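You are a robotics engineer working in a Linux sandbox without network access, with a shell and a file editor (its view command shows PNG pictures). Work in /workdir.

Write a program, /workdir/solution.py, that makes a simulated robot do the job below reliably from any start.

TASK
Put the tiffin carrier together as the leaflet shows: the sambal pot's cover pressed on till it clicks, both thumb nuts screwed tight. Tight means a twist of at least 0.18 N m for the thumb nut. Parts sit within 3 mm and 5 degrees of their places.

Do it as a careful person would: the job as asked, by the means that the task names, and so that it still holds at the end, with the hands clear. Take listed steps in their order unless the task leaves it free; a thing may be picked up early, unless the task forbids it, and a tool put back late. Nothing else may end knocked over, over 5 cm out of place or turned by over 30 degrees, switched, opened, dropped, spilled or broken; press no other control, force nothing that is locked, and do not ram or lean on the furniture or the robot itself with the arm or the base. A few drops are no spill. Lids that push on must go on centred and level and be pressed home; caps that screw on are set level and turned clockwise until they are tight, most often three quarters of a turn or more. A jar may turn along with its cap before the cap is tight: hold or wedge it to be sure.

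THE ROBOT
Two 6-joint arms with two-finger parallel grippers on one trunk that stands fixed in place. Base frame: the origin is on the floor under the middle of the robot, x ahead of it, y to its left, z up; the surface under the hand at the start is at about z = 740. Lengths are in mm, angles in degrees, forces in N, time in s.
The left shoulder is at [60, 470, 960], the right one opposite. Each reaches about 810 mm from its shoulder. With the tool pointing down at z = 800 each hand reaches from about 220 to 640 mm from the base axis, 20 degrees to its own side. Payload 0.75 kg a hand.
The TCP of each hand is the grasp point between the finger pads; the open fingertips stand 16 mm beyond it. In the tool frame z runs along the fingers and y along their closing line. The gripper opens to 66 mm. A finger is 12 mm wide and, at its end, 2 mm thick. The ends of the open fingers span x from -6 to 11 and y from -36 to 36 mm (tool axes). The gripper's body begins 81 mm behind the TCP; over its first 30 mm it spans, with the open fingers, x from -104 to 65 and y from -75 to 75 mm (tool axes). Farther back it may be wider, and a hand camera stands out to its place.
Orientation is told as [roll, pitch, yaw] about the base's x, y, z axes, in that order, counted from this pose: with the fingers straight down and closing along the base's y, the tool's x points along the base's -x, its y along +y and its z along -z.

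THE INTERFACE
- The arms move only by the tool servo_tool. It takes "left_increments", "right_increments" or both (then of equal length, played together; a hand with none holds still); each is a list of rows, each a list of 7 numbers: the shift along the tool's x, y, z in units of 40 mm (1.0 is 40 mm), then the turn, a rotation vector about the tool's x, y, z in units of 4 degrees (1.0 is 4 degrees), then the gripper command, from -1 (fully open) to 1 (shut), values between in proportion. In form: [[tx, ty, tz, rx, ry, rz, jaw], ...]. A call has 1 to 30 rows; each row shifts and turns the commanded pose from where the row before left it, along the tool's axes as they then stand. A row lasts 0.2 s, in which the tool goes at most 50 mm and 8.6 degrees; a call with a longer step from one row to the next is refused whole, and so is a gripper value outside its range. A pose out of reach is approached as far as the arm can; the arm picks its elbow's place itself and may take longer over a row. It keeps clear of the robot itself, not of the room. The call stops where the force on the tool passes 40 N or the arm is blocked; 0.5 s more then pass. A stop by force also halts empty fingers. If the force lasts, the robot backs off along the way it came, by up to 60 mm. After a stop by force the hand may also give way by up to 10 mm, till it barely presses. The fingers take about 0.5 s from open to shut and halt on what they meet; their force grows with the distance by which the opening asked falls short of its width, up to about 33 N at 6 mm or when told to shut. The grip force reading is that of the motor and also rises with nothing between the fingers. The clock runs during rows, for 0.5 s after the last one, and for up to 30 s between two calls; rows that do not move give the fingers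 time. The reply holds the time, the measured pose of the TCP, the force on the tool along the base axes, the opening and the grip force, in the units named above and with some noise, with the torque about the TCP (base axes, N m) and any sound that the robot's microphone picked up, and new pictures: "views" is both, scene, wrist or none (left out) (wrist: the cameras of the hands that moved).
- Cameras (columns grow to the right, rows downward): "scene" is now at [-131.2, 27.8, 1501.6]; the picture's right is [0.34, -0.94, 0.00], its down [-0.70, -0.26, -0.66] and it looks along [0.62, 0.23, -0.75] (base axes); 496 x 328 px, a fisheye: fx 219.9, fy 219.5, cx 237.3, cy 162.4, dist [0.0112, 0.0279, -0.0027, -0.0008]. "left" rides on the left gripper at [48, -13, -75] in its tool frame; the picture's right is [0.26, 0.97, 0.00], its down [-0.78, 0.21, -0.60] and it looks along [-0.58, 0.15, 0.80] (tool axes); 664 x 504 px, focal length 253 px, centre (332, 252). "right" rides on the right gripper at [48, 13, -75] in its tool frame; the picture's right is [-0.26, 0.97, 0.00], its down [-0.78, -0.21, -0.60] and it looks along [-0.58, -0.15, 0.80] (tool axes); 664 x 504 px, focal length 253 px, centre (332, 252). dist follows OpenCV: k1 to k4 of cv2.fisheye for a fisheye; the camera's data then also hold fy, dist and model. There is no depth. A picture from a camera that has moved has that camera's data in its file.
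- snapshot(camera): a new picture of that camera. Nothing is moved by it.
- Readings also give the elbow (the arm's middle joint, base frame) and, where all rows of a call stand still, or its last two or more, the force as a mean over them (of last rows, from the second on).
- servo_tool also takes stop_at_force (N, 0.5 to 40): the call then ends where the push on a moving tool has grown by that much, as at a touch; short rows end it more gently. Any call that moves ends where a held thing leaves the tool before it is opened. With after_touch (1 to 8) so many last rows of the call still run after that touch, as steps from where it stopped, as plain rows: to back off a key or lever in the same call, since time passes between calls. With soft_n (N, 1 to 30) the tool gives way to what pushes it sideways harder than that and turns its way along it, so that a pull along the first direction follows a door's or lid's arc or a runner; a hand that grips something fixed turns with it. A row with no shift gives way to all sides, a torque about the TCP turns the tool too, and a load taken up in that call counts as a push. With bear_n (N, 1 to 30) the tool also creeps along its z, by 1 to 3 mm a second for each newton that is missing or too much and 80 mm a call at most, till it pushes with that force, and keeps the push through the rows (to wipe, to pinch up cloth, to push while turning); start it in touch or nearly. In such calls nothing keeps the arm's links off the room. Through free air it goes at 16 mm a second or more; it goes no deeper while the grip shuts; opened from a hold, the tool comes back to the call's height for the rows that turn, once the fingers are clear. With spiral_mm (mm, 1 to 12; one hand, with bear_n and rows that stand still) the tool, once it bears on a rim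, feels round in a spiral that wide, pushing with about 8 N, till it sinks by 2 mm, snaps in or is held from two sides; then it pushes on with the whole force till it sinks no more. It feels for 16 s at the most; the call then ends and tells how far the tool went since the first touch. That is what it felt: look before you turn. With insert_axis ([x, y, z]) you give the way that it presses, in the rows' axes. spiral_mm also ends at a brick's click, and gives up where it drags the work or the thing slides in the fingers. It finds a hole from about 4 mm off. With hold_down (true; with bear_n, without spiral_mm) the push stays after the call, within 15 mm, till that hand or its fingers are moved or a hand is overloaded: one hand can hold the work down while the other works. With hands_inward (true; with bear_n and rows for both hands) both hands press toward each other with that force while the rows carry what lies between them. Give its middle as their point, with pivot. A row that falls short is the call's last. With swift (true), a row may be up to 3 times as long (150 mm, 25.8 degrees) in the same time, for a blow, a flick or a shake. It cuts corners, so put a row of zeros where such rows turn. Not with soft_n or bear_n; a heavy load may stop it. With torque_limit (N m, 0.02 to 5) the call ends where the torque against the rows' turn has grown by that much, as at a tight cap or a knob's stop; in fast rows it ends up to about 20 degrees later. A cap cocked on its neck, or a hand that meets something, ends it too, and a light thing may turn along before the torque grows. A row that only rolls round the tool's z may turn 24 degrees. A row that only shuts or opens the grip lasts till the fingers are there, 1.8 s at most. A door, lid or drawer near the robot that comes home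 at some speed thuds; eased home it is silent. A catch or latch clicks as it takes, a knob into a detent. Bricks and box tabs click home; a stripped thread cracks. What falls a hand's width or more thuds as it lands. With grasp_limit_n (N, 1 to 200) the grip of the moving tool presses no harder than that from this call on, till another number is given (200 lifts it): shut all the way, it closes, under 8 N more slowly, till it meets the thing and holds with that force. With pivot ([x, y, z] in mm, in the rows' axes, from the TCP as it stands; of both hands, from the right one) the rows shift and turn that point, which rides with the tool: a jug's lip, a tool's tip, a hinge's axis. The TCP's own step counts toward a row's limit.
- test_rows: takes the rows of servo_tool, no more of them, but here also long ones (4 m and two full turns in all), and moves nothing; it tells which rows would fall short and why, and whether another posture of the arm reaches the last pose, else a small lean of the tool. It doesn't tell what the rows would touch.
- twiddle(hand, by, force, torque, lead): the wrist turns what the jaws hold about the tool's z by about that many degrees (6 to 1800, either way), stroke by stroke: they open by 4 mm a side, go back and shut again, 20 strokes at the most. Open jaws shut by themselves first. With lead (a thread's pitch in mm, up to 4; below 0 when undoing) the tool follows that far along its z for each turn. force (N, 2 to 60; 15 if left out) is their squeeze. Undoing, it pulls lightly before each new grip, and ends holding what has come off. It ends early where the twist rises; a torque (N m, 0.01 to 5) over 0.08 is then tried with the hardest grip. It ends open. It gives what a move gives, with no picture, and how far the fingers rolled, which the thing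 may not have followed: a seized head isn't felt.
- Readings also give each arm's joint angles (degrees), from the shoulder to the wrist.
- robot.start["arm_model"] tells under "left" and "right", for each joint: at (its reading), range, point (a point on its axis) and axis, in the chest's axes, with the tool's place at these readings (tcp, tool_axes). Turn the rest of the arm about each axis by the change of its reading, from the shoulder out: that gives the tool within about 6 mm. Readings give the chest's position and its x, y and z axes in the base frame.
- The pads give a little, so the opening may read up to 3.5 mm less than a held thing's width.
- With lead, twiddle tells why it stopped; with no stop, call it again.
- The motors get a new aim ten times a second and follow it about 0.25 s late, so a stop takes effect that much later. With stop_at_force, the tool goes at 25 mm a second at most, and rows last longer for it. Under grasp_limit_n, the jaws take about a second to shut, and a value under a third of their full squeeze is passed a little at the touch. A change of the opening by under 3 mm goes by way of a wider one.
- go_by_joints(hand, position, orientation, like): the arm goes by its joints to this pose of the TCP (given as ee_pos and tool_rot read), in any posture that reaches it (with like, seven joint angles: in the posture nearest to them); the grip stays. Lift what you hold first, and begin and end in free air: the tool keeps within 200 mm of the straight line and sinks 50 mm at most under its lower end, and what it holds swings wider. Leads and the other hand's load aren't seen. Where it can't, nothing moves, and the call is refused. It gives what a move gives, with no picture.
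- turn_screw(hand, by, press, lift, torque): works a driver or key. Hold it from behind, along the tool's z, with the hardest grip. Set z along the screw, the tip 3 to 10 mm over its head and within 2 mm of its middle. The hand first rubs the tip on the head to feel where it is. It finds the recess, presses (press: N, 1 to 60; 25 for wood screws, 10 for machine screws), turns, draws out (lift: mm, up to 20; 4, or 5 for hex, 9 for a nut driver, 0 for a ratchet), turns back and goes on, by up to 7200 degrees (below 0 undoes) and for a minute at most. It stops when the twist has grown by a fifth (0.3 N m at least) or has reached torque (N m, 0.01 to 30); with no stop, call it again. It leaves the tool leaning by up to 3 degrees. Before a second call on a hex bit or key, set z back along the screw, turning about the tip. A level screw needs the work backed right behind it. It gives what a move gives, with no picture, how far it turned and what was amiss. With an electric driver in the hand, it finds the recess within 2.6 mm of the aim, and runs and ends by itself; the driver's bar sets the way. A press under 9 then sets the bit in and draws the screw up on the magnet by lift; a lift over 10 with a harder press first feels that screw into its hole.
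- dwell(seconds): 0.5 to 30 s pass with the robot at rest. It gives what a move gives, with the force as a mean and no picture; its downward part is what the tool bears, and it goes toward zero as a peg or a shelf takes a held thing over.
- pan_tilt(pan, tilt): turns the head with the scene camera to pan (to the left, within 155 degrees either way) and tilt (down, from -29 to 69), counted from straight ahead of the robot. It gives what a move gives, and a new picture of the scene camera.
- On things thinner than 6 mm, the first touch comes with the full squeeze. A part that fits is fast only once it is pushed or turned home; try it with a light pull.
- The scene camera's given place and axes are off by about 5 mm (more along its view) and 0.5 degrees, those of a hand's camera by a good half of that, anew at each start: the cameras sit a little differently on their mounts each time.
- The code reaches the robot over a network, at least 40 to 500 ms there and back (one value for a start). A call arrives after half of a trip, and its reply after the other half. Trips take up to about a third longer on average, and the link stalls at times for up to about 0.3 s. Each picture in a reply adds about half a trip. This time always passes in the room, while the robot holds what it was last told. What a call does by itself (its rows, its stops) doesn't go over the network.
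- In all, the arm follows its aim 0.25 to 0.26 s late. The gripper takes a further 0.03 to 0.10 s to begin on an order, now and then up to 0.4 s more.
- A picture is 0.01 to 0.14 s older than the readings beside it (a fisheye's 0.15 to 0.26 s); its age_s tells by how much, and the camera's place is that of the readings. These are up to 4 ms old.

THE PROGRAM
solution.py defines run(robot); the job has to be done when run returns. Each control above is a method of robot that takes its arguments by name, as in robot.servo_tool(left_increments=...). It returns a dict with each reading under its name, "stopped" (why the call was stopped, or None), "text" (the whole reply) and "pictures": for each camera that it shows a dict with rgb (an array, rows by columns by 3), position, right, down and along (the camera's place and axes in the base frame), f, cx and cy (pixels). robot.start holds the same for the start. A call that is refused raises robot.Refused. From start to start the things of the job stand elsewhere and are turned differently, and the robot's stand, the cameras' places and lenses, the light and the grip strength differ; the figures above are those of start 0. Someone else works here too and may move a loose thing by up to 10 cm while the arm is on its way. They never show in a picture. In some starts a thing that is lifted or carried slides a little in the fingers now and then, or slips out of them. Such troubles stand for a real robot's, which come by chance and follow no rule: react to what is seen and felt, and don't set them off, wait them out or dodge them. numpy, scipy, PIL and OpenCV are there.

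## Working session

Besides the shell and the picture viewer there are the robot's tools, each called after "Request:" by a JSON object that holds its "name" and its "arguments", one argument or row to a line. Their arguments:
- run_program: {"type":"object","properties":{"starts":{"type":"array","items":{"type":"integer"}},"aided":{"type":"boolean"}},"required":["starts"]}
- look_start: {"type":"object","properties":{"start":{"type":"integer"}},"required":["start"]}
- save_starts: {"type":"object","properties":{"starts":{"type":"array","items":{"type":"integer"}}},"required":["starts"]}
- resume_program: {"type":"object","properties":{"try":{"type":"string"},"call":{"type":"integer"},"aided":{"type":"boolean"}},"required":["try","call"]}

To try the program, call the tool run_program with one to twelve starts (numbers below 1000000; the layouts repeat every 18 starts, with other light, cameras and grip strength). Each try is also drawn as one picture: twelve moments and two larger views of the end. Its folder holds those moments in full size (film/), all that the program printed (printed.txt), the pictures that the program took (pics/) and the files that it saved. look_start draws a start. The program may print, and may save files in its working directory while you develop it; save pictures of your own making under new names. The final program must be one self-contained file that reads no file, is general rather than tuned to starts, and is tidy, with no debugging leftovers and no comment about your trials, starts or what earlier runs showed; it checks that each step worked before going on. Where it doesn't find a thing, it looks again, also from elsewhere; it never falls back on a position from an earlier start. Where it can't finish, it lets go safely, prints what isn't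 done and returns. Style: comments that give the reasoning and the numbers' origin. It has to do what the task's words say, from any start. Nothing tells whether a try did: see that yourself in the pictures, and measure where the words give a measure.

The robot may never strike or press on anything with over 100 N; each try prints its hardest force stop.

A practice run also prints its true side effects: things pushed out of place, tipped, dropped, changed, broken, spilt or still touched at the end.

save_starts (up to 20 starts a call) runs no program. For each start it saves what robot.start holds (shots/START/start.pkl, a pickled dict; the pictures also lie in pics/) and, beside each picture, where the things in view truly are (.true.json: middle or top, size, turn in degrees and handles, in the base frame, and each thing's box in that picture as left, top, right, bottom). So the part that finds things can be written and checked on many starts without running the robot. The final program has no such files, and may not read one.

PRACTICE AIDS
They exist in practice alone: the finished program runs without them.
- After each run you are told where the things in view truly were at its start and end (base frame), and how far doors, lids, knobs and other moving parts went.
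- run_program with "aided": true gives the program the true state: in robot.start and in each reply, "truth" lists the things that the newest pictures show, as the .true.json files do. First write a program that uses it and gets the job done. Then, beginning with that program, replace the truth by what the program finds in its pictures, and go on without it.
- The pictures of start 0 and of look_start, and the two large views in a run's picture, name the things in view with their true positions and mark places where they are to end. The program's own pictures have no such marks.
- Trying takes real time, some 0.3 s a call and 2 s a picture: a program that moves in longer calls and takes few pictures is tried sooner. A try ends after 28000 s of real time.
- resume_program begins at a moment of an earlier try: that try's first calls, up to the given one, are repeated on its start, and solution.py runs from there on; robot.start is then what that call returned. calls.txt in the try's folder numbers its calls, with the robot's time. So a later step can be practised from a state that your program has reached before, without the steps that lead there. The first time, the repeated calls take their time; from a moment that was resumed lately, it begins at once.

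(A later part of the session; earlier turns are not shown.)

```bash
cd /workdir; cat src/30_things.py
```

```text
# ----------------------------------------------------------------------------
# The things.  Each has its own axes: the origin in the middle of its foot, z up,
# x along its lugs or its length.  The sizes were measured in pictures taken
# from several sides with calibrated cameras.
#
# An outline is a list of edges; an edge is rows of: a point, the direction along
# the edge, the direction outward, and its shade (+1: lighter outside, -1: darker
# outside, 0: either).  Outlines depend on `eye`, the camera's place in those axes.
# ----------------------------------------------------------------------------

TABLE, TRAY_FLOOR = 740.0, 744.0
ROD_X, ROD_TOP = 69.0, 168.8


def circle(radius, z, count, shade=0, x=0, arc=(0, 360)):
    angle = np.radians(arc[0] + (arc[1] - arc[0]) * (np.arange(count) + 0.5) / count)
    c, s, zero = np.cos(angle), np.sin(angle), np.zeros(count)
    return np.array([x + radius * c, radius * s, zero + z, -s, c, zero, c, s, zero, zero + shade]).T


def facing(edge, eye):
    return np.sum((eye - edge[:, :3]) * edge[:, 6:9], axis=1) > 0


def near_half(edge, eye):
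    return edge[facing(edge, eye)]


def band(radius, z_near, z_far, count, eye, shade=0):
    """The outline of a short upright band: at one height in front, at another behind."""
    edge = circle(radius, z_far, count, shade)
    edge[facing(edge, eye), 2] = z_near
    return edge


def stroke(a, b, count, outward=(0, 0, 1), shade=0):
    a, b = np.array(a, float), np.array(b, float)
    points = a + (b - a) * (np.arange(count)[:, None] + 0.5) / count
    return np.c_[points, np.tile([*unit(b - a), *outward, shade], (count, 1))]


def flanks(a, b, radius, count, eye, shade=0):
    """The two lines that bound a cylinder from a to b, as seen from the eye."""
    a, b = np.array(a, float), np.array(b, float)
    along = unit(b - a)
    toward = eye - a - along * ((eye - a) @ along)
    lean = min(radius / np.linalg.norm(toward), 0.99)
    across = np.sqrt(1 - lean ** 2) * np.cross(along, unit(toward))
    return np.vstack([stroke(a + radius * out, b + radius * out, count, out, shade)
                      for out in (lean * unit(toward) + across, lean * unit(toward) - across)])


def both_ends(edges):
    """These edges and their twins, half a turn about z."""
    return [np.vstack([edge, edge * [-1, -1, 1, -1, -1, 1, -1, -1, 1, 1]]) for edge in edges]


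def both_sides(edge):
    return np.vstack([edge, edge * [1, -1, 1, 1, -1, 1, 1, -1, 1, 1]])


def lug_eyes(z):
    return both_ends([circle(9.55, z, 16, 0, ROD_X, (-125, 125)), circle(3.97, z, 12, 0, ROD_X),
                      both_sides(stroke((56, 6.9, z), (61, 6.9, z), 2))])


def tier_outline(eye):
    """The dark blue band round the rim, the foot and flanks of the wall, the two eyes."""
    return [band(52.3, 51, 48.7, 60, eye, -1), band(55, 48.8, 51, 60, eye), near_half(circle(54.5, 5.8, 40), eye),
            flanks((0, 0, 10), (0, 0, 42), 54.5, 6, eye), *lug_eyes(47.4)]


def lid_outline(eye):
    return [circle(55.1, 9.1, 70, -1), near_half(circle(10.05, 9.4, 20, 1), eye),
            flanks((0, 0, 10), (0, 0, 23), 10.05, 4, eye, 1), *lug_eyes(10.5)]


def frame_outline(eye):
    lug = [both_sides(stroke((56, 10.6, 3.4), (79, 10.6, 3.4), 6, (0, 1, 0))),
           stroke((79.9, -9, 3.4), (79.9, 9, 3.4), 6, (1, 0, 0))]
    # The rods mirror what is round them; their threaded ends show better.
    rods = [edge for x in (ROD_X, -ROD_X) for edge in (
        flanks((x, 0, 8), (x, 0, 152), 2.87, 20, eye), flanks((x, 0, 155), (x, 0, 167), 2.95, 8, eye),
        circle(2, 168.8, 10, 0, x), near_half(circle(2.95, 154.5, 8, 0, x), eye))]
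    return [circle(51.85, 9.3, 50), circle(55, 9.3, 50), *both_ends(lug), *rods]


def handle_outline(eye):
    end = [circle(9.55, 5, 20, 0, ROD_X, (-125, 125)), circle(3.47, 5, 12, 1, ROD_X),
           both_sides(stroke((38, 7.9, 2.1), (60, 7.9, 2.1), 5, (0, 1, 0))),
           stroke((33.2, -7, 49.5), (33.2, 7, 49.5), 4, (1, 0, 0)), stroke((30.3, -7, 49.5), (30.3, 7, 49.5), 4, (-1, 0, 0)),
           both_sides(stroke((33.2, 7.7, 8), (33.2, 7.7, 46), 5, (0, 1, 0)))]
    return [flanks((-26, 0, 42), (26, 0, 42), 8.8, 14, eye), *both_ends(end)]


def pot_outline(eye):
    return [circle(20.24, 30, 36, 1), circle(22.1, 30, 36, -1), near_half(circle(21.9, 1.3, 24), eye),
            flanks((0, 0, 4), (0, 0, 26), 21.9, 4, eye)]


def cover_outline(eye):
    return [circle(25.1, 10.6, 48), near_half(circle(25, 0, 48), eye), flanks((0, 0, 1), (0, 0, 10), 25, 2, eye)]


def nut_outline(eye):
    return [circle(12.6, 15.8, 32), circle(3.07, 15.8, 12, 1), near_half(circle(12.55, 3.8, 24), eye),
            flanks((0, 0, 5), (0, 0, 14), 12.55, 4, eye)]


def divider_outline(eye):
    """The plate's outline; its thickness shows on the side that is turned away."""
    front = 1.55 * np.sign(eye[1])
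    ends = [stroke((x, y, 4), (x, y, 33), 8, (x / 50.15, 0, 0)) for x in (50.15, -50.15)
            for y in [-front if eye[0] / x > 1 else front]]
    return [stroke((-47, -front, 37), (47, -front, 37), 20, (0, -front, 0)),
            stroke((-47, front, 37), (47, front, 37), 20, (0, front, 0)),
            *ends, *[stroke((x, front, 0.4), (x * 0.72, front, 0.4), 4, (0, 0, -1)) for x in (47, -47)]]


def tray_outline(rim):
    def outline(eye):
        edges = np.vstack(both_ends([stroke((150, -135, rim), (150, 135, rim), 30, (1, 0, 0), 1),
                                     stroke((-125, 160, rim), (125, 160, rim), 30, (0, 1, 0), 1)]))
        edges[facing(edges, eye), 2] = 0
        return [edges]
    return outline


def leaflet_outline(eye):
    """The printed face, which leans back from its lower edge, the y axis."""
    return [stroke((0, -205, 0), (0, 205, 0), 40, (-1, 0, 0), -1),
            both_sides(stroke((2, 210, 5), (60, 210, 165), 14, (0, 1, 0), -1))]


def twice(*boxes):
    return [*boxes, *[(-x1, -x0, -y1, -y0, z0, z1) for x0, x1, y0, y1, z0, z1 in boxes]]


class Kind:
    """A shape.  Its body is rings (x, inner and outer radius, z from, z to), upright
    on the x axis, and boxes (x, y and z, each from and to)."""

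    def __init__(self, outline, rings=(), boxes=(), is_round=False, is_landmark=False):
        self.outline, self.is_round, self.is_landmark = outline, is_round, is_landmark
        self.rings, self.boxes = np.reshape(rings, (-1, 5)), np.reshape(boxes, (-1, 6))
        # Points on the body for keeping the hands off it, closer together than a finger is wide.
        points = []
        for x, inner, outer, low, high in self.rings:
            for z in np.linspace(high, low, int((high - low) / 9) + 2):
                points.append(circle(outer, z, int(outer) + 3, x=x)[:, :3])
            points += [circle(r, high, int(r) + 1, x=x)[:, :3] for r in np.arange(inner, outer - 2, 12)]
        for box in self.boxes:
            points.append(list(itertools.product(*[np.linspace(a, b, int((b - a) / 8) + 2) for a, b in box.reshape(3, 2)])))
        self.points = np.vstack(points)
        self.radius, self.height = np.hypot(*self.points[:, :2].T).max(), self.points[:, 2].max()

    def edges(self, eye):
        return np.vstack(self.outline(eye))

    def hides(self, points, eye, grow):
        """Which points the body, grown by so many mm, hides from the eye."""
        ray = eye - points + 1e-9
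        low, high = self.boxes[:, None, ::2] - grow, self.boxes[:, None, 1::2] + grow
        a, b = (low - points) / ray, (high - points) / ray
        hidden = (np.minimum(a, b).max(2).clip(0) < np.maximum(a, b).min(2).clip(None, 1)).any(0)
        x, inner, outer, low, high = self.rings.T[:, :, None]
        a, b = (low - grow - points[:, 2]) / ray[:, 2], (high + grow - points[:, 2]) / ray[:, 2]
        enter, leave = np.minimum(a, b).clip(0), np.maximum(a, b).clip(None, 1)
        # Between those heights the ray's distance from the axis must pass through the ring's width.
        dx, dy = points[:, 0] - x, points[:, 1]
        closest = np.clip(-(dx * ray[:, 0] + dy * ray[:, 1]) / (ray[:, 0] ** 2 + ray[:, 1] ** 2), enter, leave)
        first, least, last = (np.hypot(dx + t * ray[:, 0], dy + t * ray[:, 1]) for t in (enter, closest, leave))
        return hidden | ((enter < leave) & (least < outer + grow) & (np.maximum(first, last) > inner - grow)).any(0)


def lugs(low, high):
    return [(x, 4, 9.5, low, high) for x in (ROD_X, -ROD_X)], twice((55, 61, -6.9, 6.9, low, high))


def tier(rings=(), boxes=()):
    eyes, necks = lugs(43.5, 47.4)
    return Kind(tier_outline, [(0, 52.3, 54.5, 6, 51), (0, 0, 51.5, 0, 7), *eyes, *rings], [*necks, *boxes], is_landmark=True)


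def tray(rim):
    return Kind(tray_outline(rim), boxes=twice((145, 150, -160, 160, 0, rim), (-150, 150, 155, 160, 0, rim)))


FRAME = Kind(frame_outline, [(0, 51.85, 55, 0, 9.3), (0, 0, 52, 0, 3.6), (ROD_X, 0, 2.9, 3, 168), (-ROD_X, 0, 2.9, 3, 168)],
             twice((55, 79.9, -10.6, 10.6, 0, 3.4)))
SLOTTED_TIER = tier(boxes=twice((-5.3, 5.3, 43, 52, 7, 35)))
PLAIN_TIER = tier()
SEATED_TIER = tier(rings=[(0, 22.56, 26.2, 7, 12.1)])
LID = Kind(lid_outline, [(0, 0, 55, 0, 9.1), (0, 0, 10, 9, 25), *lugs(7, 10.5)[0]], lugs(7, 10.5)[1], is_landmark=True)
HANDLE = Kind(handle_outline, [(x, 3.5, 9.3, 0, 5) for x in (ROD_X, -ROD_X)],
              [(-30, 30, -6.2, 6.2, 35.8, 48.2), *twice((30.3, 33.2, -7.7, 7.7, 0, 49.5), (33, 60, -7.9, 7.9, 0, 2.1))])
POT = Kind(pot_outline, [(0, 20.2, 22, 1.3, 30), (0, 0, 20, 0, 2)], is_round=True)
COVER = Kind(cover_outline, [(0, 0, 25, 0, 10.6)], is_round=True)
NUT = Kind(nut_outline, [(0, 3, 12.55, 3.8, 15.8), (0, 3, 6, 0, 4)], is_round=True)
DIVIDER = Kind(divider_outline, boxes=[(-50.15, 50.15, -1.55, 1.55, 0.4, 37)])
TIER_TRAY, LID_TRAY = tray(14), tray(11)
LEAFLET = Kind(leaflet_outline, boxes=[(z * 0.364, z * 0.364 + 1, -210, 210, z, z + 1) for z in range(1, 266, 12)])


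class Thing:
    def __init__(self, name, kind):
        self.name, self.kind = name, kind
        self.stay = None       # where it is now; None while it is not found
        self.holder = None     # the arm that holds it
        self.fitted = False    # it has its place in the carrier

    @property
    def pose(self):
        return self.holder.tcp @ self.holder.grip if self.holder else self.stay.pose


class Stay:
    """A spell in which a thing stands still: its pose, and what is known of it
    without pictures (`guess`, with standard deviations `doubt` in its own axes)."""

    def __init__(self, guess, doubt):
        self.pose, self.guess, self.doubt = guess.copy(), guess.copy(), doubt


# ----------------------------------------------------------------------------
# The hand's body, in tool axes: blocks that taper from one rectangle (z, x from,
# x to, y from, y to) to another.  The task gives its span; the finer shape is
# from pictures of one hand taken by the other.
# ----------------------------------------------------------------------------

FINGER = [(16, -2, 10, 0, 2.5), (-35, -20, 24, 0, 24), (-48, -26, 33, 0, 27), (-76, -24, 30, 0, 27)]


class Body:
    """Convex blocks, each as its corners and its six outward planes."""

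    def __init__(self, blocks):
        self.corners = np.array([[(x, y, z) for z, x0, x1, y0, y1 in block for x in (x0, x1) for y in (y0, y1)]
                                 for block in blocks], float)
        a, b, c = (self.corners[:, k] for k in ([0, 4, 0, 2, 0, 1], [1, 5, 1, 3, 2, 3], [2, 6, 4, 6, 4, 5]))
        normals = unit(np.cross(b - a, c - a))
        self.normals = normals * np.sign(np.sum(normals * (a - self.corners.mean(1, keepdims=True)), 2, keepdims=True))
        self.offsets = np.sum(self.normals * a, 2, keepdims=True)

    @property
    def points(self):
        """A grid of points through each block."""
        z, x, y = (np.c_[np.linspace(1, 0, n), np.linspace(0, 1, n)] for n in (4, 4, 6))
        return np.einsum("ai,bj,ck,nijkd->nabcd", z, x, y, self.corners.reshape(-1, 2, 2, 2, 3)).reshape(-1, 3)

    def distance(self, points):
        """From each block to each point; a little too small off the corners."""
        return (self.normals @ points.T - self.offsets).max(1)

    def hides(self, points, eye, grow):
        here = self.normals @ points.T - self.offsets - grow
        rate = self.normals @ (eye - points).T + 1e-9
        enter = np.where(rate < 0, -here / rate, 0).max(1).clip(0)
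        leave = np.where(rate > 0, -here / rate, 1).min(1).clip(None, 1)
        return (enter < leave).any(0)


def block(x0, x1, y0, y1, z0, z1):
    return (z0, x0, x1, y0, y1), (z1, x0, x1, y0, y1)


def fingers(opening):
    return [[(z, x0, x1, side * (y0 + opening / 2), side * (y1 + opening / 2)) for z, x0, x1, y0, y1 in pair]
            for side in (1, -1) for pair in zip(FINGER, FINGER[1:])]


def hand_body(sign, opening):
    return Body(fingers(opening) + [
        block(-20, 26, -75, 75, -75, -103),                          # the fingers' rail
        block(-105, 34, -24, 24, -85, -140),                         # the motor and its bracket
        block(28, 64, -13 * sign - 12, -13 * sign + 12, -70, -95),   # the camera
        block(-42, 42, -42, 42, -130, -240)])                        # the wrist
```

```bash
cd /workdir; cat src/40_vision.py
```

```text
# ----------------------------------------------------------------------------
# Seeing: outlines are fitted to the edges in the hand cameras' pictures
# ----------------------------------------------------------------------------


def sample(image, places):
    """The image's values at these (column, row) places, an array of three axes."""
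    return cv2.remap(image, places.astype(np.float32), None, cv2.INTER_LINEAR, borderMode=cv2.BORDER_REPLICATE)


def doubled(v):
    """Directions at twice their angle: the two sides of a thin line then add up."""
    return np.stack([v[..., 0] ** 2 - v[..., 1] ** 2, 2 * v[..., 0] * v[..., 1]], -1)


ODDNESS = 0.004   # a pose five standard deviations from the guess must match a tenth better


class View:
    """What a hand's camera has before it at these joint readings."""

    def __init__(self, arm, reading, arms):
        self.arm, self.reading = arm, reading
        self.slip = np.zeros(6)  # what the calibration leaves over, in camera axes
        self.screens = [(other, other.reading.copy(), hand_body(other.sign, other.width))
                        for other in arms if other is not arm]
        self.fingers = Body(fingers(arm.width))

    @property
    def camera(self):
        return self.arm.tcp_at(self.reading + self.arm.offset) @ self.arm.mount @ from_twist(self.slip)

    def project(self, points):
        """Pixels for points in camera axes."""
        return self.arm.middle + self.arm.focal * points[..., :2] / np.maximum(points[..., 2:], 1)

    def shows(self, points, others):
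        """Which points (base axes) lie in the picture, not behind a hand or one of `others`."""
        camera = self.camera
        eye, local = camera[:3, 3], apply(inverse(camera), points)
        pixels = self.project(local)
        free = (local[:, 2] > 15) & np.all((pixels > 4) & (pixels < self.arm.size - 5), axis=1)
        bodies = [(camera @ inverse(self.arm.mount), self.fingers, 0.5)]
        bodies += [(arm.tcp_at(reading + arm.offset), body, 1) for arm, reading, body in self.screens]
        rays = unit(points - eye)
        for other in others:
            # Only things near a line of sight are worth the full test.
            toward = other.pose[:3, 3] - eye
            if np.any(toward @ toward - (rays @ toward) ** 2 < other.kind.radius ** 2 + other.kind.height ** 2):
                bodies.append((other.pose, other.kind, 0.5))
        for T, body, grow in bodies:
            if free.any():
                back = inverse(T)
                free[free] = ~body.hides(apply(back, points[free]), apply(back, eye), grow)
        return free

    def edges_of(self, kind, T, others):
        """The outline's points that can be seen with the thing at T, and their share of it."""
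        eye = apply(inverse(T), self.camera[:3, 3])
        edges = kind.edges(eye)
        edges = edges[~kind.hides(edges[:, :3], eye, -0.6)]
        free = self.shows(apply(T, edges[:, :3]), others)
        return edges[free], free.sum() / max(len(free), 1)

    def trace(self, edges, seen):
        """For edge points of a thing at `seen` (camera axes): their pixels, the normals
        there, and how the pixels move with a twist of the thing in its own axes."""
        points = apply(seen, edges[:, :3])
        lens = np.zeros((len(edges), 2, 3))
        lens[:, 0, 0] = lens[:, 1, 1] = 1
        lens[:, :, 2] = -points[:, :2] / points[:, 2:]
        lens = lens @ seen[:3, :3] * (self.arm.focal / points[:, 2])[:, None, None]
        along, outward = (np.einsum("nij,nj->ni", lens, edges[:, k:k + 3]) for k in (3, 6))
        normals = unit(along)[:, ::-1] * [1, -1]
        normals *= np.where(np.sum(normals * outward, 1, keepdims=True) < 0, -1, 1)
        return self.project(points), normals, np.concatenate([lens, np.cross(edges[:, None, :3], lens)], 2)


class Picture(View):
    def __init__(self, arm, data, arms):
        super().__init__(arm, joints_for(arm.shoulder, camera_pose(data) @ inverse(arm.told_mount)), arms)
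        self.rgb, self.sightings = np.asarray(data["rgb"]), []
        self._image = self._slopes = self._blurred = None

    @property
    def image(self):
        """Evenly exposed, with the shadows lifted and the grain smoothed."""
        if self._image is None:
            bright = np.percentile(self.rgb[::4, ::4].max(2), 80)
            self._image = cv2.GaussianBlur(190 * (self.rgb.astype(np.float32) / np.float32(bright)) ** 0.8, (0, 0), 0.7)
        return self._image

    @property
    def slopes(self):
        """The direction of each pixel's edge, toward the light side; short where it is faint."""
        if self._slopes is None:
            soft = cv2.GaussianBlur(self.image, (0, 0), 1.0)
            both = np.stack([cv2.Sobel(soft, -1, 1, 0), cv2.Sobel(soft, -1, 0, 1)], 3) / 8
            strongest = np.take_along_axis(both, (both ** 2).sum(3).argmax(2)[:, :, None, None], 2)[:, :, 0]
            self._slopes = strongest / np.sqrt((strongest ** 2).sum(2, keepdims=True) + 2.5 ** 2)
        return self._slopes

    def shelve(self):
        self._image = self._slopes = self._blurred = None

    def agreement(self, pixels, normals, shades, blur=0):
        """Up to 1: how well the picture's edges run with the outline's, within 2 ** blur pixels."""
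        if not blur:
            cosine = np.sum(sample(self.slopes, pixels) * normals, -1)
            return np.where(cosine * shades < 0, 0, cosine ** 2)
        if not self._blurred:
            self._blurred = [doubled(self.slopes)]
            for _ in range(3):
                self._blurred.append(1.5 * cv2.pyrDown(self._blurred[-1]))
        return np.sum(sample(self._blurred[blur], pixels / 2 ** blur) * doubled(normals), -1).clip(-0.2, 1)

    def nearest_edges(self, pixels, normals, shades, reach):
        """How far along each normal the best edge within `reach` pixels lies, and its contrast."""
        steps = np.arange(-reach - 1, reach + 1.01, 0.5)
        line = pixels[:, None] + steps[:, None] * normals[:, None]
        profile = sum(sample(self.image, line + k * normals[:, None, ::-1] * [1, -1]) for k in (-1, 0, 1)) / 3
        change = profile[:, 2:] - profile[:, :-2]
        contrast = np.where(shades[:, None] * change.sum(2) < 0, 0, np.linalg.norm(change, axis=2))
        left, peak, right = contrast[:, :-2], contrast[:, 1:-1], contrast[:, 2:]
        merit = np.sqrt(peak) * ((peak > left) & (peak >= right)) * np.exp(-0.5 * (steps[2:-2] / reach) ** 2)
        best = np.arange(len(pixels)), merit.argmax(1)
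        left, peak, right = left[best], peak[best], right[best]
        between = np.clip(0.5 * (left - right) / (left - 2 * peak + right - 1e-9), -1, 1)
        return steps[2:-2][best[1]] + 0.5 * between, peak * (merit[best] > 0)


def hunt(picture, kind, T, doubt, others, rng):
    """The pose within the doubt (a covariance, own axes) whose outline lies best on edges.

    A swarm of poses is bred from its best members, first on blurred edges, then on sharper ones."""
    edges, _ = picture.edges_of(kind, T, others)
    if len(edges) < 12:
        return T
    edges, seen = edges[::len(edges) // 110 + 1], inverse(picture.camera) @ T
    _, normals, moves = picture.trace(edges, seen)
    slopes, belief = np.einsum("ni,nij->nj", normals, moves), np.linalg.inv(doubt)
    stiffness = slopes.T @ slopes / len(slopes)   # a twist's mean square shift of the edges
    coarsest = int(np.clip(np.log2(np.sqrt(np.sum(stiffness * doubt)) / 1.5), 0, 3))
    swarm = rng.standard_normal((600, 6)) @ np.linalg.cholesky(doubt).T * rng.uniform(0, 1.5, (600, 1))
    for blur in np.repeat(np.arange(coarsest, -1, -1), 3):
        turns = seen[:3, :3] @ Rotation.from_rotvec(swarm[:, 3:]).as_matrix()
        pixels = picture.project(edges[:, :3] @ turns.transpose(0, 2, 1) + apply(seen, swarm[:, :3])[:, None])
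        merit = picture.agreement(pixels, normals, edges[:, 9], blur).mean(1) - ODDNESS * np.sum(swarm @ belief * swarm, 1)
        best = swarm[np.argsort(-merit)[:24]]
        step = np.linalg.cholesky(np.linalg.inv(6 * stiffness / 4 ** blur + 4 * belief))
        swarm = np.vstack([best, np.repeat(best, 10, axis=0) + rng.standard_normal((240, 6)) @ step.T * rng.uniform(0.3, 2, (240, 1))])
    return T @ from_twist(best[0])


class Sighting:
    """One thing's outline fitted in one picture, beginning at the pose `start`.

    `seen` is its pose in camera axes.  A further twist of it in its own axes has
    the misfit `weights @ twist - target`, in standard deviations.  `match` is the
    share of the outline in view that lies on an edge, `share` how much is in view."""

    def __init__(self, picture, kind, start, guess, doubt, others):
        self.picture, self.pose, self.match, self.merit = picture, start, 0.0, -np.inf
        camera, belief = picture.camera, np.linalg.inv(doubt)
        for turn, reach in enumerate((2.5, 2, 1.5, 1.5)):
            if turn % 2 == 0:
                edges, self.share = picture.edges_of(kind, self.pose, others)
            if len(edges) < 12:
                return
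            self.seen, away = inverse(camera) @ self.pose, to_twist(inverse(guess) @ self.pose)
            pixels, normals, moves = picture.trace(edges, self.seen)
            gaps, contrast = picture.nearest_edges(pixels, normals, edges[:, 9], reach)
            slopes, twist = np.einsum("ni,nij->nj", normals, moves), np.zeros(6)
            for k in range(4):
                # A clear edge is found to about 0.3 pixels; stray ones count for less and less.
                trust = np.clip(contrast / 12, 0, 1) * (contrast > 2.5) / 0.3 ** 2
                trust /= 1 + ((gaps - slopes @ twist) / max(0.3, reach / (2 + k))) ** 2
                twist = np.linalg.solve(slopes.T * trust @ slopes + belief, slopes.T * trust @ gaps - belief @ away)
            self.pose = self.pose @ from_twist(twist)
        aligned = picture.agreement((pixels + gaps[:, None] * normals)[None], normals, 0)[0] > 0.3
        # Close to the lens the model's own errors of 0.2 mm are more than a pixel.
        near = np.maximum(0.75, 0.25 * np.linalg.norm(moves[:, 0, :3], axis=1))
        self.hits = (np.abs(gaps - slopes @ twist) < near) & (contrast > 2.5) & aligned
        self.match = self.hits.mean()
        self.merit = self.match - ODDNESS * (away + twist) @ belief @ (away + twist)
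        rows = np.linalg.qr(np.c_[slopes, gaps] * np.sqrt(trust)[:, None], mode="r")[:6]
        # Blur and the model's own errors shift whole edges by some 0.1 pixels or mm,
        # which no number of points averages out; that tells most on the distance.
        eye = inverse(self.seen)[:3, 3]
        bias = np.hypot(0.07, 0.1 * np.linalg.norm(eye) / picture.arm.focal)
        floor = np.diag(np.r_[[0.6 * bias] * 3, [bias / kind.radius] * 3] ** 2)
        floor[:3, :3] += np.outer(eye, eye) * (bias / kind.radius) ** 2
        rows = np.linalg.solve(np.linalg.cholesky(np.eye(6) + rows[:, :6] @ floor @ rows[:, :6].T), rows)
        self.weights, self.target = rows[:, :6], rows[:, 6]

    @property
    def is_good(self):
        return self.match > 0.55 and self.merit > 0.45 and self.share > 0.12


def best_sighting(picture, kind, guess, doubt, others, rng):
    """Fits from the guess itself and from up to three hunts; a very good fit ends it early."""
    best = Sighting(picture, kind, guess, guess, doubt, others)
    for _ in range(3):
        if best.merit > 0.85 or best.share < 0.05:
            break
        found = Sighting(picture, kind, hunt(picture, kind, guess, doubt, others, rng), guess, doubt, others)
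        again = np.abs(apply(found.pose, kind.points[::20]) - apply(best.pose, kind.points[::20])).max() < 1
        best = max(best, found, key=lambda sighting: sighting.merit)
        if again:
            break
    return best


# What is not known of an arm at the start: the task gives 2 to 6 degrees for the
# tool, made up by the joints' zeros, and some mm and 0.3 degrees for the camera.
CALIBRATION_DOUBT = np.r_[1.5, 1, 1, 3, 2, 3, spread((2.5, 2.5, 3.5), 0.3)]
SLIP_DOUBT = spread(0.3, 0.1)


def adjust(pictures, arms, rounds=3):
    """Finds the arms' calibration and the things' poses that best explain all sightings.

    Least squares over each arm's joint offsets and camera mount, each picture's
    slip and each stay's pose."""
    stays = list({id(s.stay): s.stay for picture in pictures for s in picture.sightings}.values())
    slots, size = {}, 0
    for item in [*arms, *pictures, *stays]:
        width = 12 if isinstance(item, Arm) else 6
        slots[id(item)], size = np.arange(size, size + width), size + width

    def camera_slopes(picture):
        arm = picture.arm
        return np.c_[adjoint(inverse(picture.camera)) @ jacobian(arm.shoulder, picture.reading + arm.offset), np.eye(6)]

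    for _ in range(rounds):
        normal, pull = np.zeros((size, size)), np.zeros(size)

        def believe(item, away, weight):
            normal[slots[id(item)], slots[id(item)]] += weight
            pull[slots[id(item)]] -= weight * away

        for arm in arms:
            believe(arm, np.r_[arm.offset, to_twist(inverse(arm.told_mount) @ arm.mount)], CALIBRATION_DOUBT ** -2)
        for stay in stays:
            # A thing may lean on a rim or a peg, so a guess that is far off loses its weight.
            away = to_twist(inverse(stay.guess) @ stay.pose)
            believe(stay, away, 1 / (stay.doubt ** 2 + away ** 2 / 4))
        for picture in pictures:
            believe(picture, picture.slip, SLIP_DOUBT ** -2)
            back, slopes = inverse(picture.camera), np.c_[camera_slopes(picture), np.eye(6)]
            for s in picture.sightings:
                local = back @ s.stay.pose
                twist = to_twist(inverse(s.seen) @ local)
                misfit = s.weights @ twist - s.target
                rows = s.weights @ np.c_[-adjoint(inverse(local)) @ slopes, np.eye(6)]
                s.misfit = misfit @ misfit
                trust = 1 / (1 + s.misfit / 25)
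                slot = np.r_[slots[id(picture.arm)], slots[id(picture)], slots[id(s.stay)]]
                normal[np.ix_(slot, slot)] += trust * rows.T @ rows
                pull[slot] -= trust * rows.T @ misfit
        step = np.linalg.solve(normal, pull)
        for arm in arms:
            arm.offset = arm.offset + step[slots[id(arm)]][:6]
            arm.mount = arm.mount @ from_twist(step[slots[id(arm)]][6:])
        for picture in pictures:
            picture.slip = picture.slip + step[slots[id(picture)]]
        for stay in stays:
            stay.pose = stay.pose @ from_twist(step[slots[id(stay)]])
```

```bash
cd /workdir; cat src/50_room.py
```

```text
# ----------------------------------------------------------------------------
# Keeping clear, and getting about
# ----------------------------------------------------------------------------

PLATFORM = 185, 840   # the front and the top of the slab that the arms stand on
FOREARM_POINTS = Body([block(0, FOREARM, -45, 45, -45, 45)]).points


class Clearance:
    """Tells for joint angles how near the arm, and its load, come to anything else.

    `shapes` are pairs of a kind and a pose; `load` is such a pair in tool axes."""

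    def __init__(self, arm, opening, shapes, other=None, load=None):
        self.arm, self.body = arm, hand_body(arm.sign, opening)
        clouds = [apply(T, kind.points) for kind, T in shapes] + [np.zeros((1, 3))]
        if other:
            frames = joint_frames(other.shoulder, other.q)
            clouds += [apply(frames[-1], hand_body(other.sign, other.width + 30).points), apply(frames[2], FOREARM_POINTS)]
        self.points = np.vstack(clouds)
        self.tree = cKDTree(self.points)
        self.load = apply(load[1], load[0].points[::2]) if load else np.zeros((1, 3))

    def of_hand(self, T):
        """The hand's part, without the table.  Its bulk is less well known than
        the fingers are, and swings wider, so it is taken as 5 mm larger."""
        x, _, z = apply(T, self.body.corners.reshape(-1, 3)).T
        room = min(np.maximum(x - PLATFORM[0], z - PLATFORM[1]).min(), x.min() - 60, 40.0)
        local = apply(inverse(T), self.points)
        local = local[np.all(np.abs(local + [20, 0, 110]) < [130, 120, 170], axis=1)]
        if not len(local):
            return room
        gaps = self.body.distance(local).min(1)
        return min(gaps[:-4].min(), gaps[-4:].min() - 5, room)

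    def __call__(self, q):
        frames = joint_frames(self.arm.shoulder, q)
        corners = apply(frames[-1], self.body.corners.reshape(-1, 3))
        load = apply(frames[-1], self.load)
        near, _ = self.tree.query(np.vstack([load, apply(frames[2], FOREARM_POINTS[::3])]), distance_upper_bound=40)
        x, y, z = np.vstack([corners, load]).T
        # The table lies below, and the room's walls stand beyond it.
        return min(self.of_hand(frames[-1]), near.min(), z.min() - TRAY_FLOOR, 820 - x.max(), 640 - np.abs(y).max())

    def along(self, way):
        """The least clearance on the way through these joint angles."""
        least = 40.0
        for a, b in zip(way, way[1:]):
            # A degree of each joint moves the hand by at most about so many mm.
            count = int(np.linalg.norm((b - a) * [11, 11, 8, 4, 4, 2]) / 18) + 1
            for k in range(count):
                least = min(least, self(a + (b - a) * (k + 1) / count))
                if least < 0:
                    return least
        return least


def raised(arm, q, height):
    """The joint angles for the same pose lifted to this height, and drawn in as far as that needs."""
    T = arm.tcp_at(q)
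    T[2, 3] = max(T[2, 3], height)
    inward = unit((arm.shoulder - T[:3, 3]) * [1, 1, 0])
    found = (arm.reach(shift(*inward * mm) @ T) for mm in range(0, 200, 10))
    return next((q for q in found if q is not None), q)


def route(arm, goal, clearance):
    """Joint angles to pass on the way to the goal's: the shortest way that keeps 20 mm
    clear, or else the clearest.  None if every way comes too near to something."""
    start, ways = arm.q, [[goal]]
    for height in (860, 930, 1000, 1070):
        up, over = raised(arm, start, height), raised(arm, goal, height)
        drawn_in = (up + over) / 2 + [0, -25, 20, 0, 5, 0]
        ways += [[up, goal], [over, goal], [up, over, goal], [up, drawn_in, over, goal]]
    enough = min(20, clearance(start) - 1, clearance(goal) - 1)
    best, most = None, min(8, enough - 3)
    for way in ways:
        least = clearance.along([start, *way])
        if least > most:
            best, most = way, least
        if most >= enough:
            break
    return best


# ----------------------------------------------------------------------------
# The room: the arms, the things, and the pictures that tell where they are
# ----------------------------------------------------------------------------

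# This line of sight from a hand's camera (tool axes) passes well clear of the fingers.
SIGHT = unit(np.array([-0.27, 0, 0.96]))
STANDING = spread((10, 10, 0.3), (0.3, 0.3, 10))   # a thing on a level floor may only shift and turn
CALIBRATED = spread(0.6, 0.2)   # how far a calibrated camera may be from where it is thought to be


class Room:
    def __init__(self, robot):
        self.robot = robot
        self.arms = [Arm(robot, "left"), Arm(robot, "right")]
        self.arms[0].other, self.arms[1].other = self.arms[::-1]
        self.things, self.pictures = [], []
        self.rng = np.random.default_rng(0)

    def known(self, *but):
        return [thing for thing in self.things if thing.stay and thing not in but]

    def shapes(self, *but):
        return [(thing.kind, thing.pose) for thing in self.known(*but)]

    def floor_at(self, place):
        for tray in self.known():
            if tray.kind in (TIER_TRAY, LID_TRAY) and np.all(np.abs(apply(inverse(tray.pose), (*place[:2], 0))[:2]) < (150, 160)):
                return TRAY_FLOOR
        return TABLE

    def bears(self, points):
        """Whether there is table under all these points."""
        return points[:, 0].min() > 255

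    def clearance(self, arm):
        return Clearance(arm, max(arm.width, arm.opening), self.shapes(arm.held), arm.other,
                         arm.held and (arm.held.kind, arm.grip))

    def travel(self, arm, goal):
        """Takes the arm to these joint angles; the other arm makes way if it must."""
        way = route(arm, goal, self.clearance(arm))
        if way is None and not self.is_parked(arm.other):
            self.park(arm.other)
            way = route(arm, goal, self.clearance(arm))
        if way is None:
            raise Trouble(f"there is no clear way for the {arm.side} arm")
        for q in way:
            if np.abs(q - arm.q).max() > 0.3:
                arm.follow([q])

    @staticmethod
    def parking(arm):
        """High over the arm's own corner of the table."""
        return shift(310, 400 * arm.sign, 1020) @ DOWN

    def is_parked(self, arm):
        return np.linalg.norm(arm.miss(self.parking(arm))[:3]) < 40

    def park(self, arm):
        if not self.is_parked(arm):
            way = route(arm, joints_for(arm.shoulder, self.parking(arm)), self.clearance(arm))
            if way is None:
                raise Trouble(f"there is no clear way back for the {arm.side} arm")
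            for q in way:
                arm.follow([q])

    def photograph(self, arm):
        picture = Picture(arm, self.robot.snapshot(camera=arm.side)["pictures"][arm.side], self.arms)
        self.pictures.append(picture)
        return picture

    def sight(self, picture, thing, doubt, camera_doubt=CALIBRATED):
        """Fits the thing's outline near its supposed pose; keeps the fit if it is a good one."""
        carry = adjoint(inverse(thing.stay.pose) @ picture.camera)
        doubt = carry * camera_doubt ** 2 @ carry.T + (np.diag(doubt ** 2) if doubt.ndim == 1 else doubt)
        record(self, picture, thing, doubt)
        sighting = best_sighting(picture, thing.kind, thing.stay.pose, doubt, self.known(thing), self.rng)
        sighting.stay, sighting.thing = thing.stay, thing
        if sighting.is_good:
            picture.sightings.append(sighting)
        return sighting

    def viewpoint(self, arm, point, things, earlier=(), distances=(130, 190, 250)):
        """Joint angles from which the arm's camera sees much of the things round a point,
        from near by and from another side than the `earlier` camera places."""
        toward = point - arm.shoulder
        facing_it = about(2, np.degrees(np.arctan2(toward[1], toward[0])))
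        choices = []
        for lean, side, yaw, far in itertools.product((0, 20, 40, 60), (-35, 0, 35), range(-135, 180, 45), distances):
            turn = (facing_it @ about(1, -lean) @ about(0, side) @ about(2, yaw) @ DOWN)[:3, :3]
            q = arm.reach(pose(turn, point - turn @ (arm.mount[:3, 3] + far * SIGHT)), 3)
            if q is not None:
                # Lines of sight 50 degrees apart fix a point about as well in depth as across.
                apart = min([np.linalg.norm(unit(point - eye) - turn @ SIGHT) for eye in earlier] + [0.85])
                choices.append((apart - far / 400 - np.abs(q - arm.q).sum() / 700, q))
        clearance, best, most, tested = self.clearance(arm), None, -np.inf, 0
        for merit, q in sorted(choices, key=lambda choice: -choice[0]):
            if merit + 1.5 < most or tested == 25:
                break
            if clearance(q) > 18:
                view, tested = View(arm, q - arm.offset, self.arms), tested + 1
                shares = [view.edges_of(thing.kind, thing.pose, self.known(thing))[1] for thing in things]
                if merit + 1.5 * np.mean(shares) > most:
                    best, most = q, merit + 1.5 * np.mean(shares)
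        return best

    def renew(self, thing, T=None, doubt=STANDING):
        """The thing may have stirred, so earlier pictures no longer tell where it is."""
        T = thing.pose if T is None else T
        thing.stay = Stay(T, doubt)

    def look(self, arm, doubts):
        """Takes a picture and fits the things that `doubts` names, each within its doubt.

        Returns those that were found.  Big things that stand in view are fitted
        as well: they keep the two arms' cameras in step."""
        picture, found = self.photograph(arm), []
        for thing, doubt in doubts.items():
            for wider in (1, 2):
                sighting = self.sight(picture, thing, doubt * wider ** doubt.ndim)
                log('   look', arm.side, thing.name, 'match %.2f share %.2f' % (sighting.match, sighting.share), to_twist(inverse(thing.stay.pose) @ sighting.pose) * [1, 1, 1, 57, 57, 57] if sighting.match else '', len(self.pictures) - 1)
                if sighting.is_good:
                    thing.stay.pose = sighting.pose
                    found.append(thing)
                    break
        for thing in self.known(*doubts):
            if thing.kind.is_landmark and not thing.holder and not thing.fitted:
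                self.sight(picture, thing, spread(0.3, 0.3))
        picture.shelve()
        adjust(self.pictures, self.arms)
        for thing in found:
            if thing.holder:
                thing.holder.grip = inverse(thing.holder.tcp) @ thing.stay.pose
        keep(self, picture, doubts)
        return found
```

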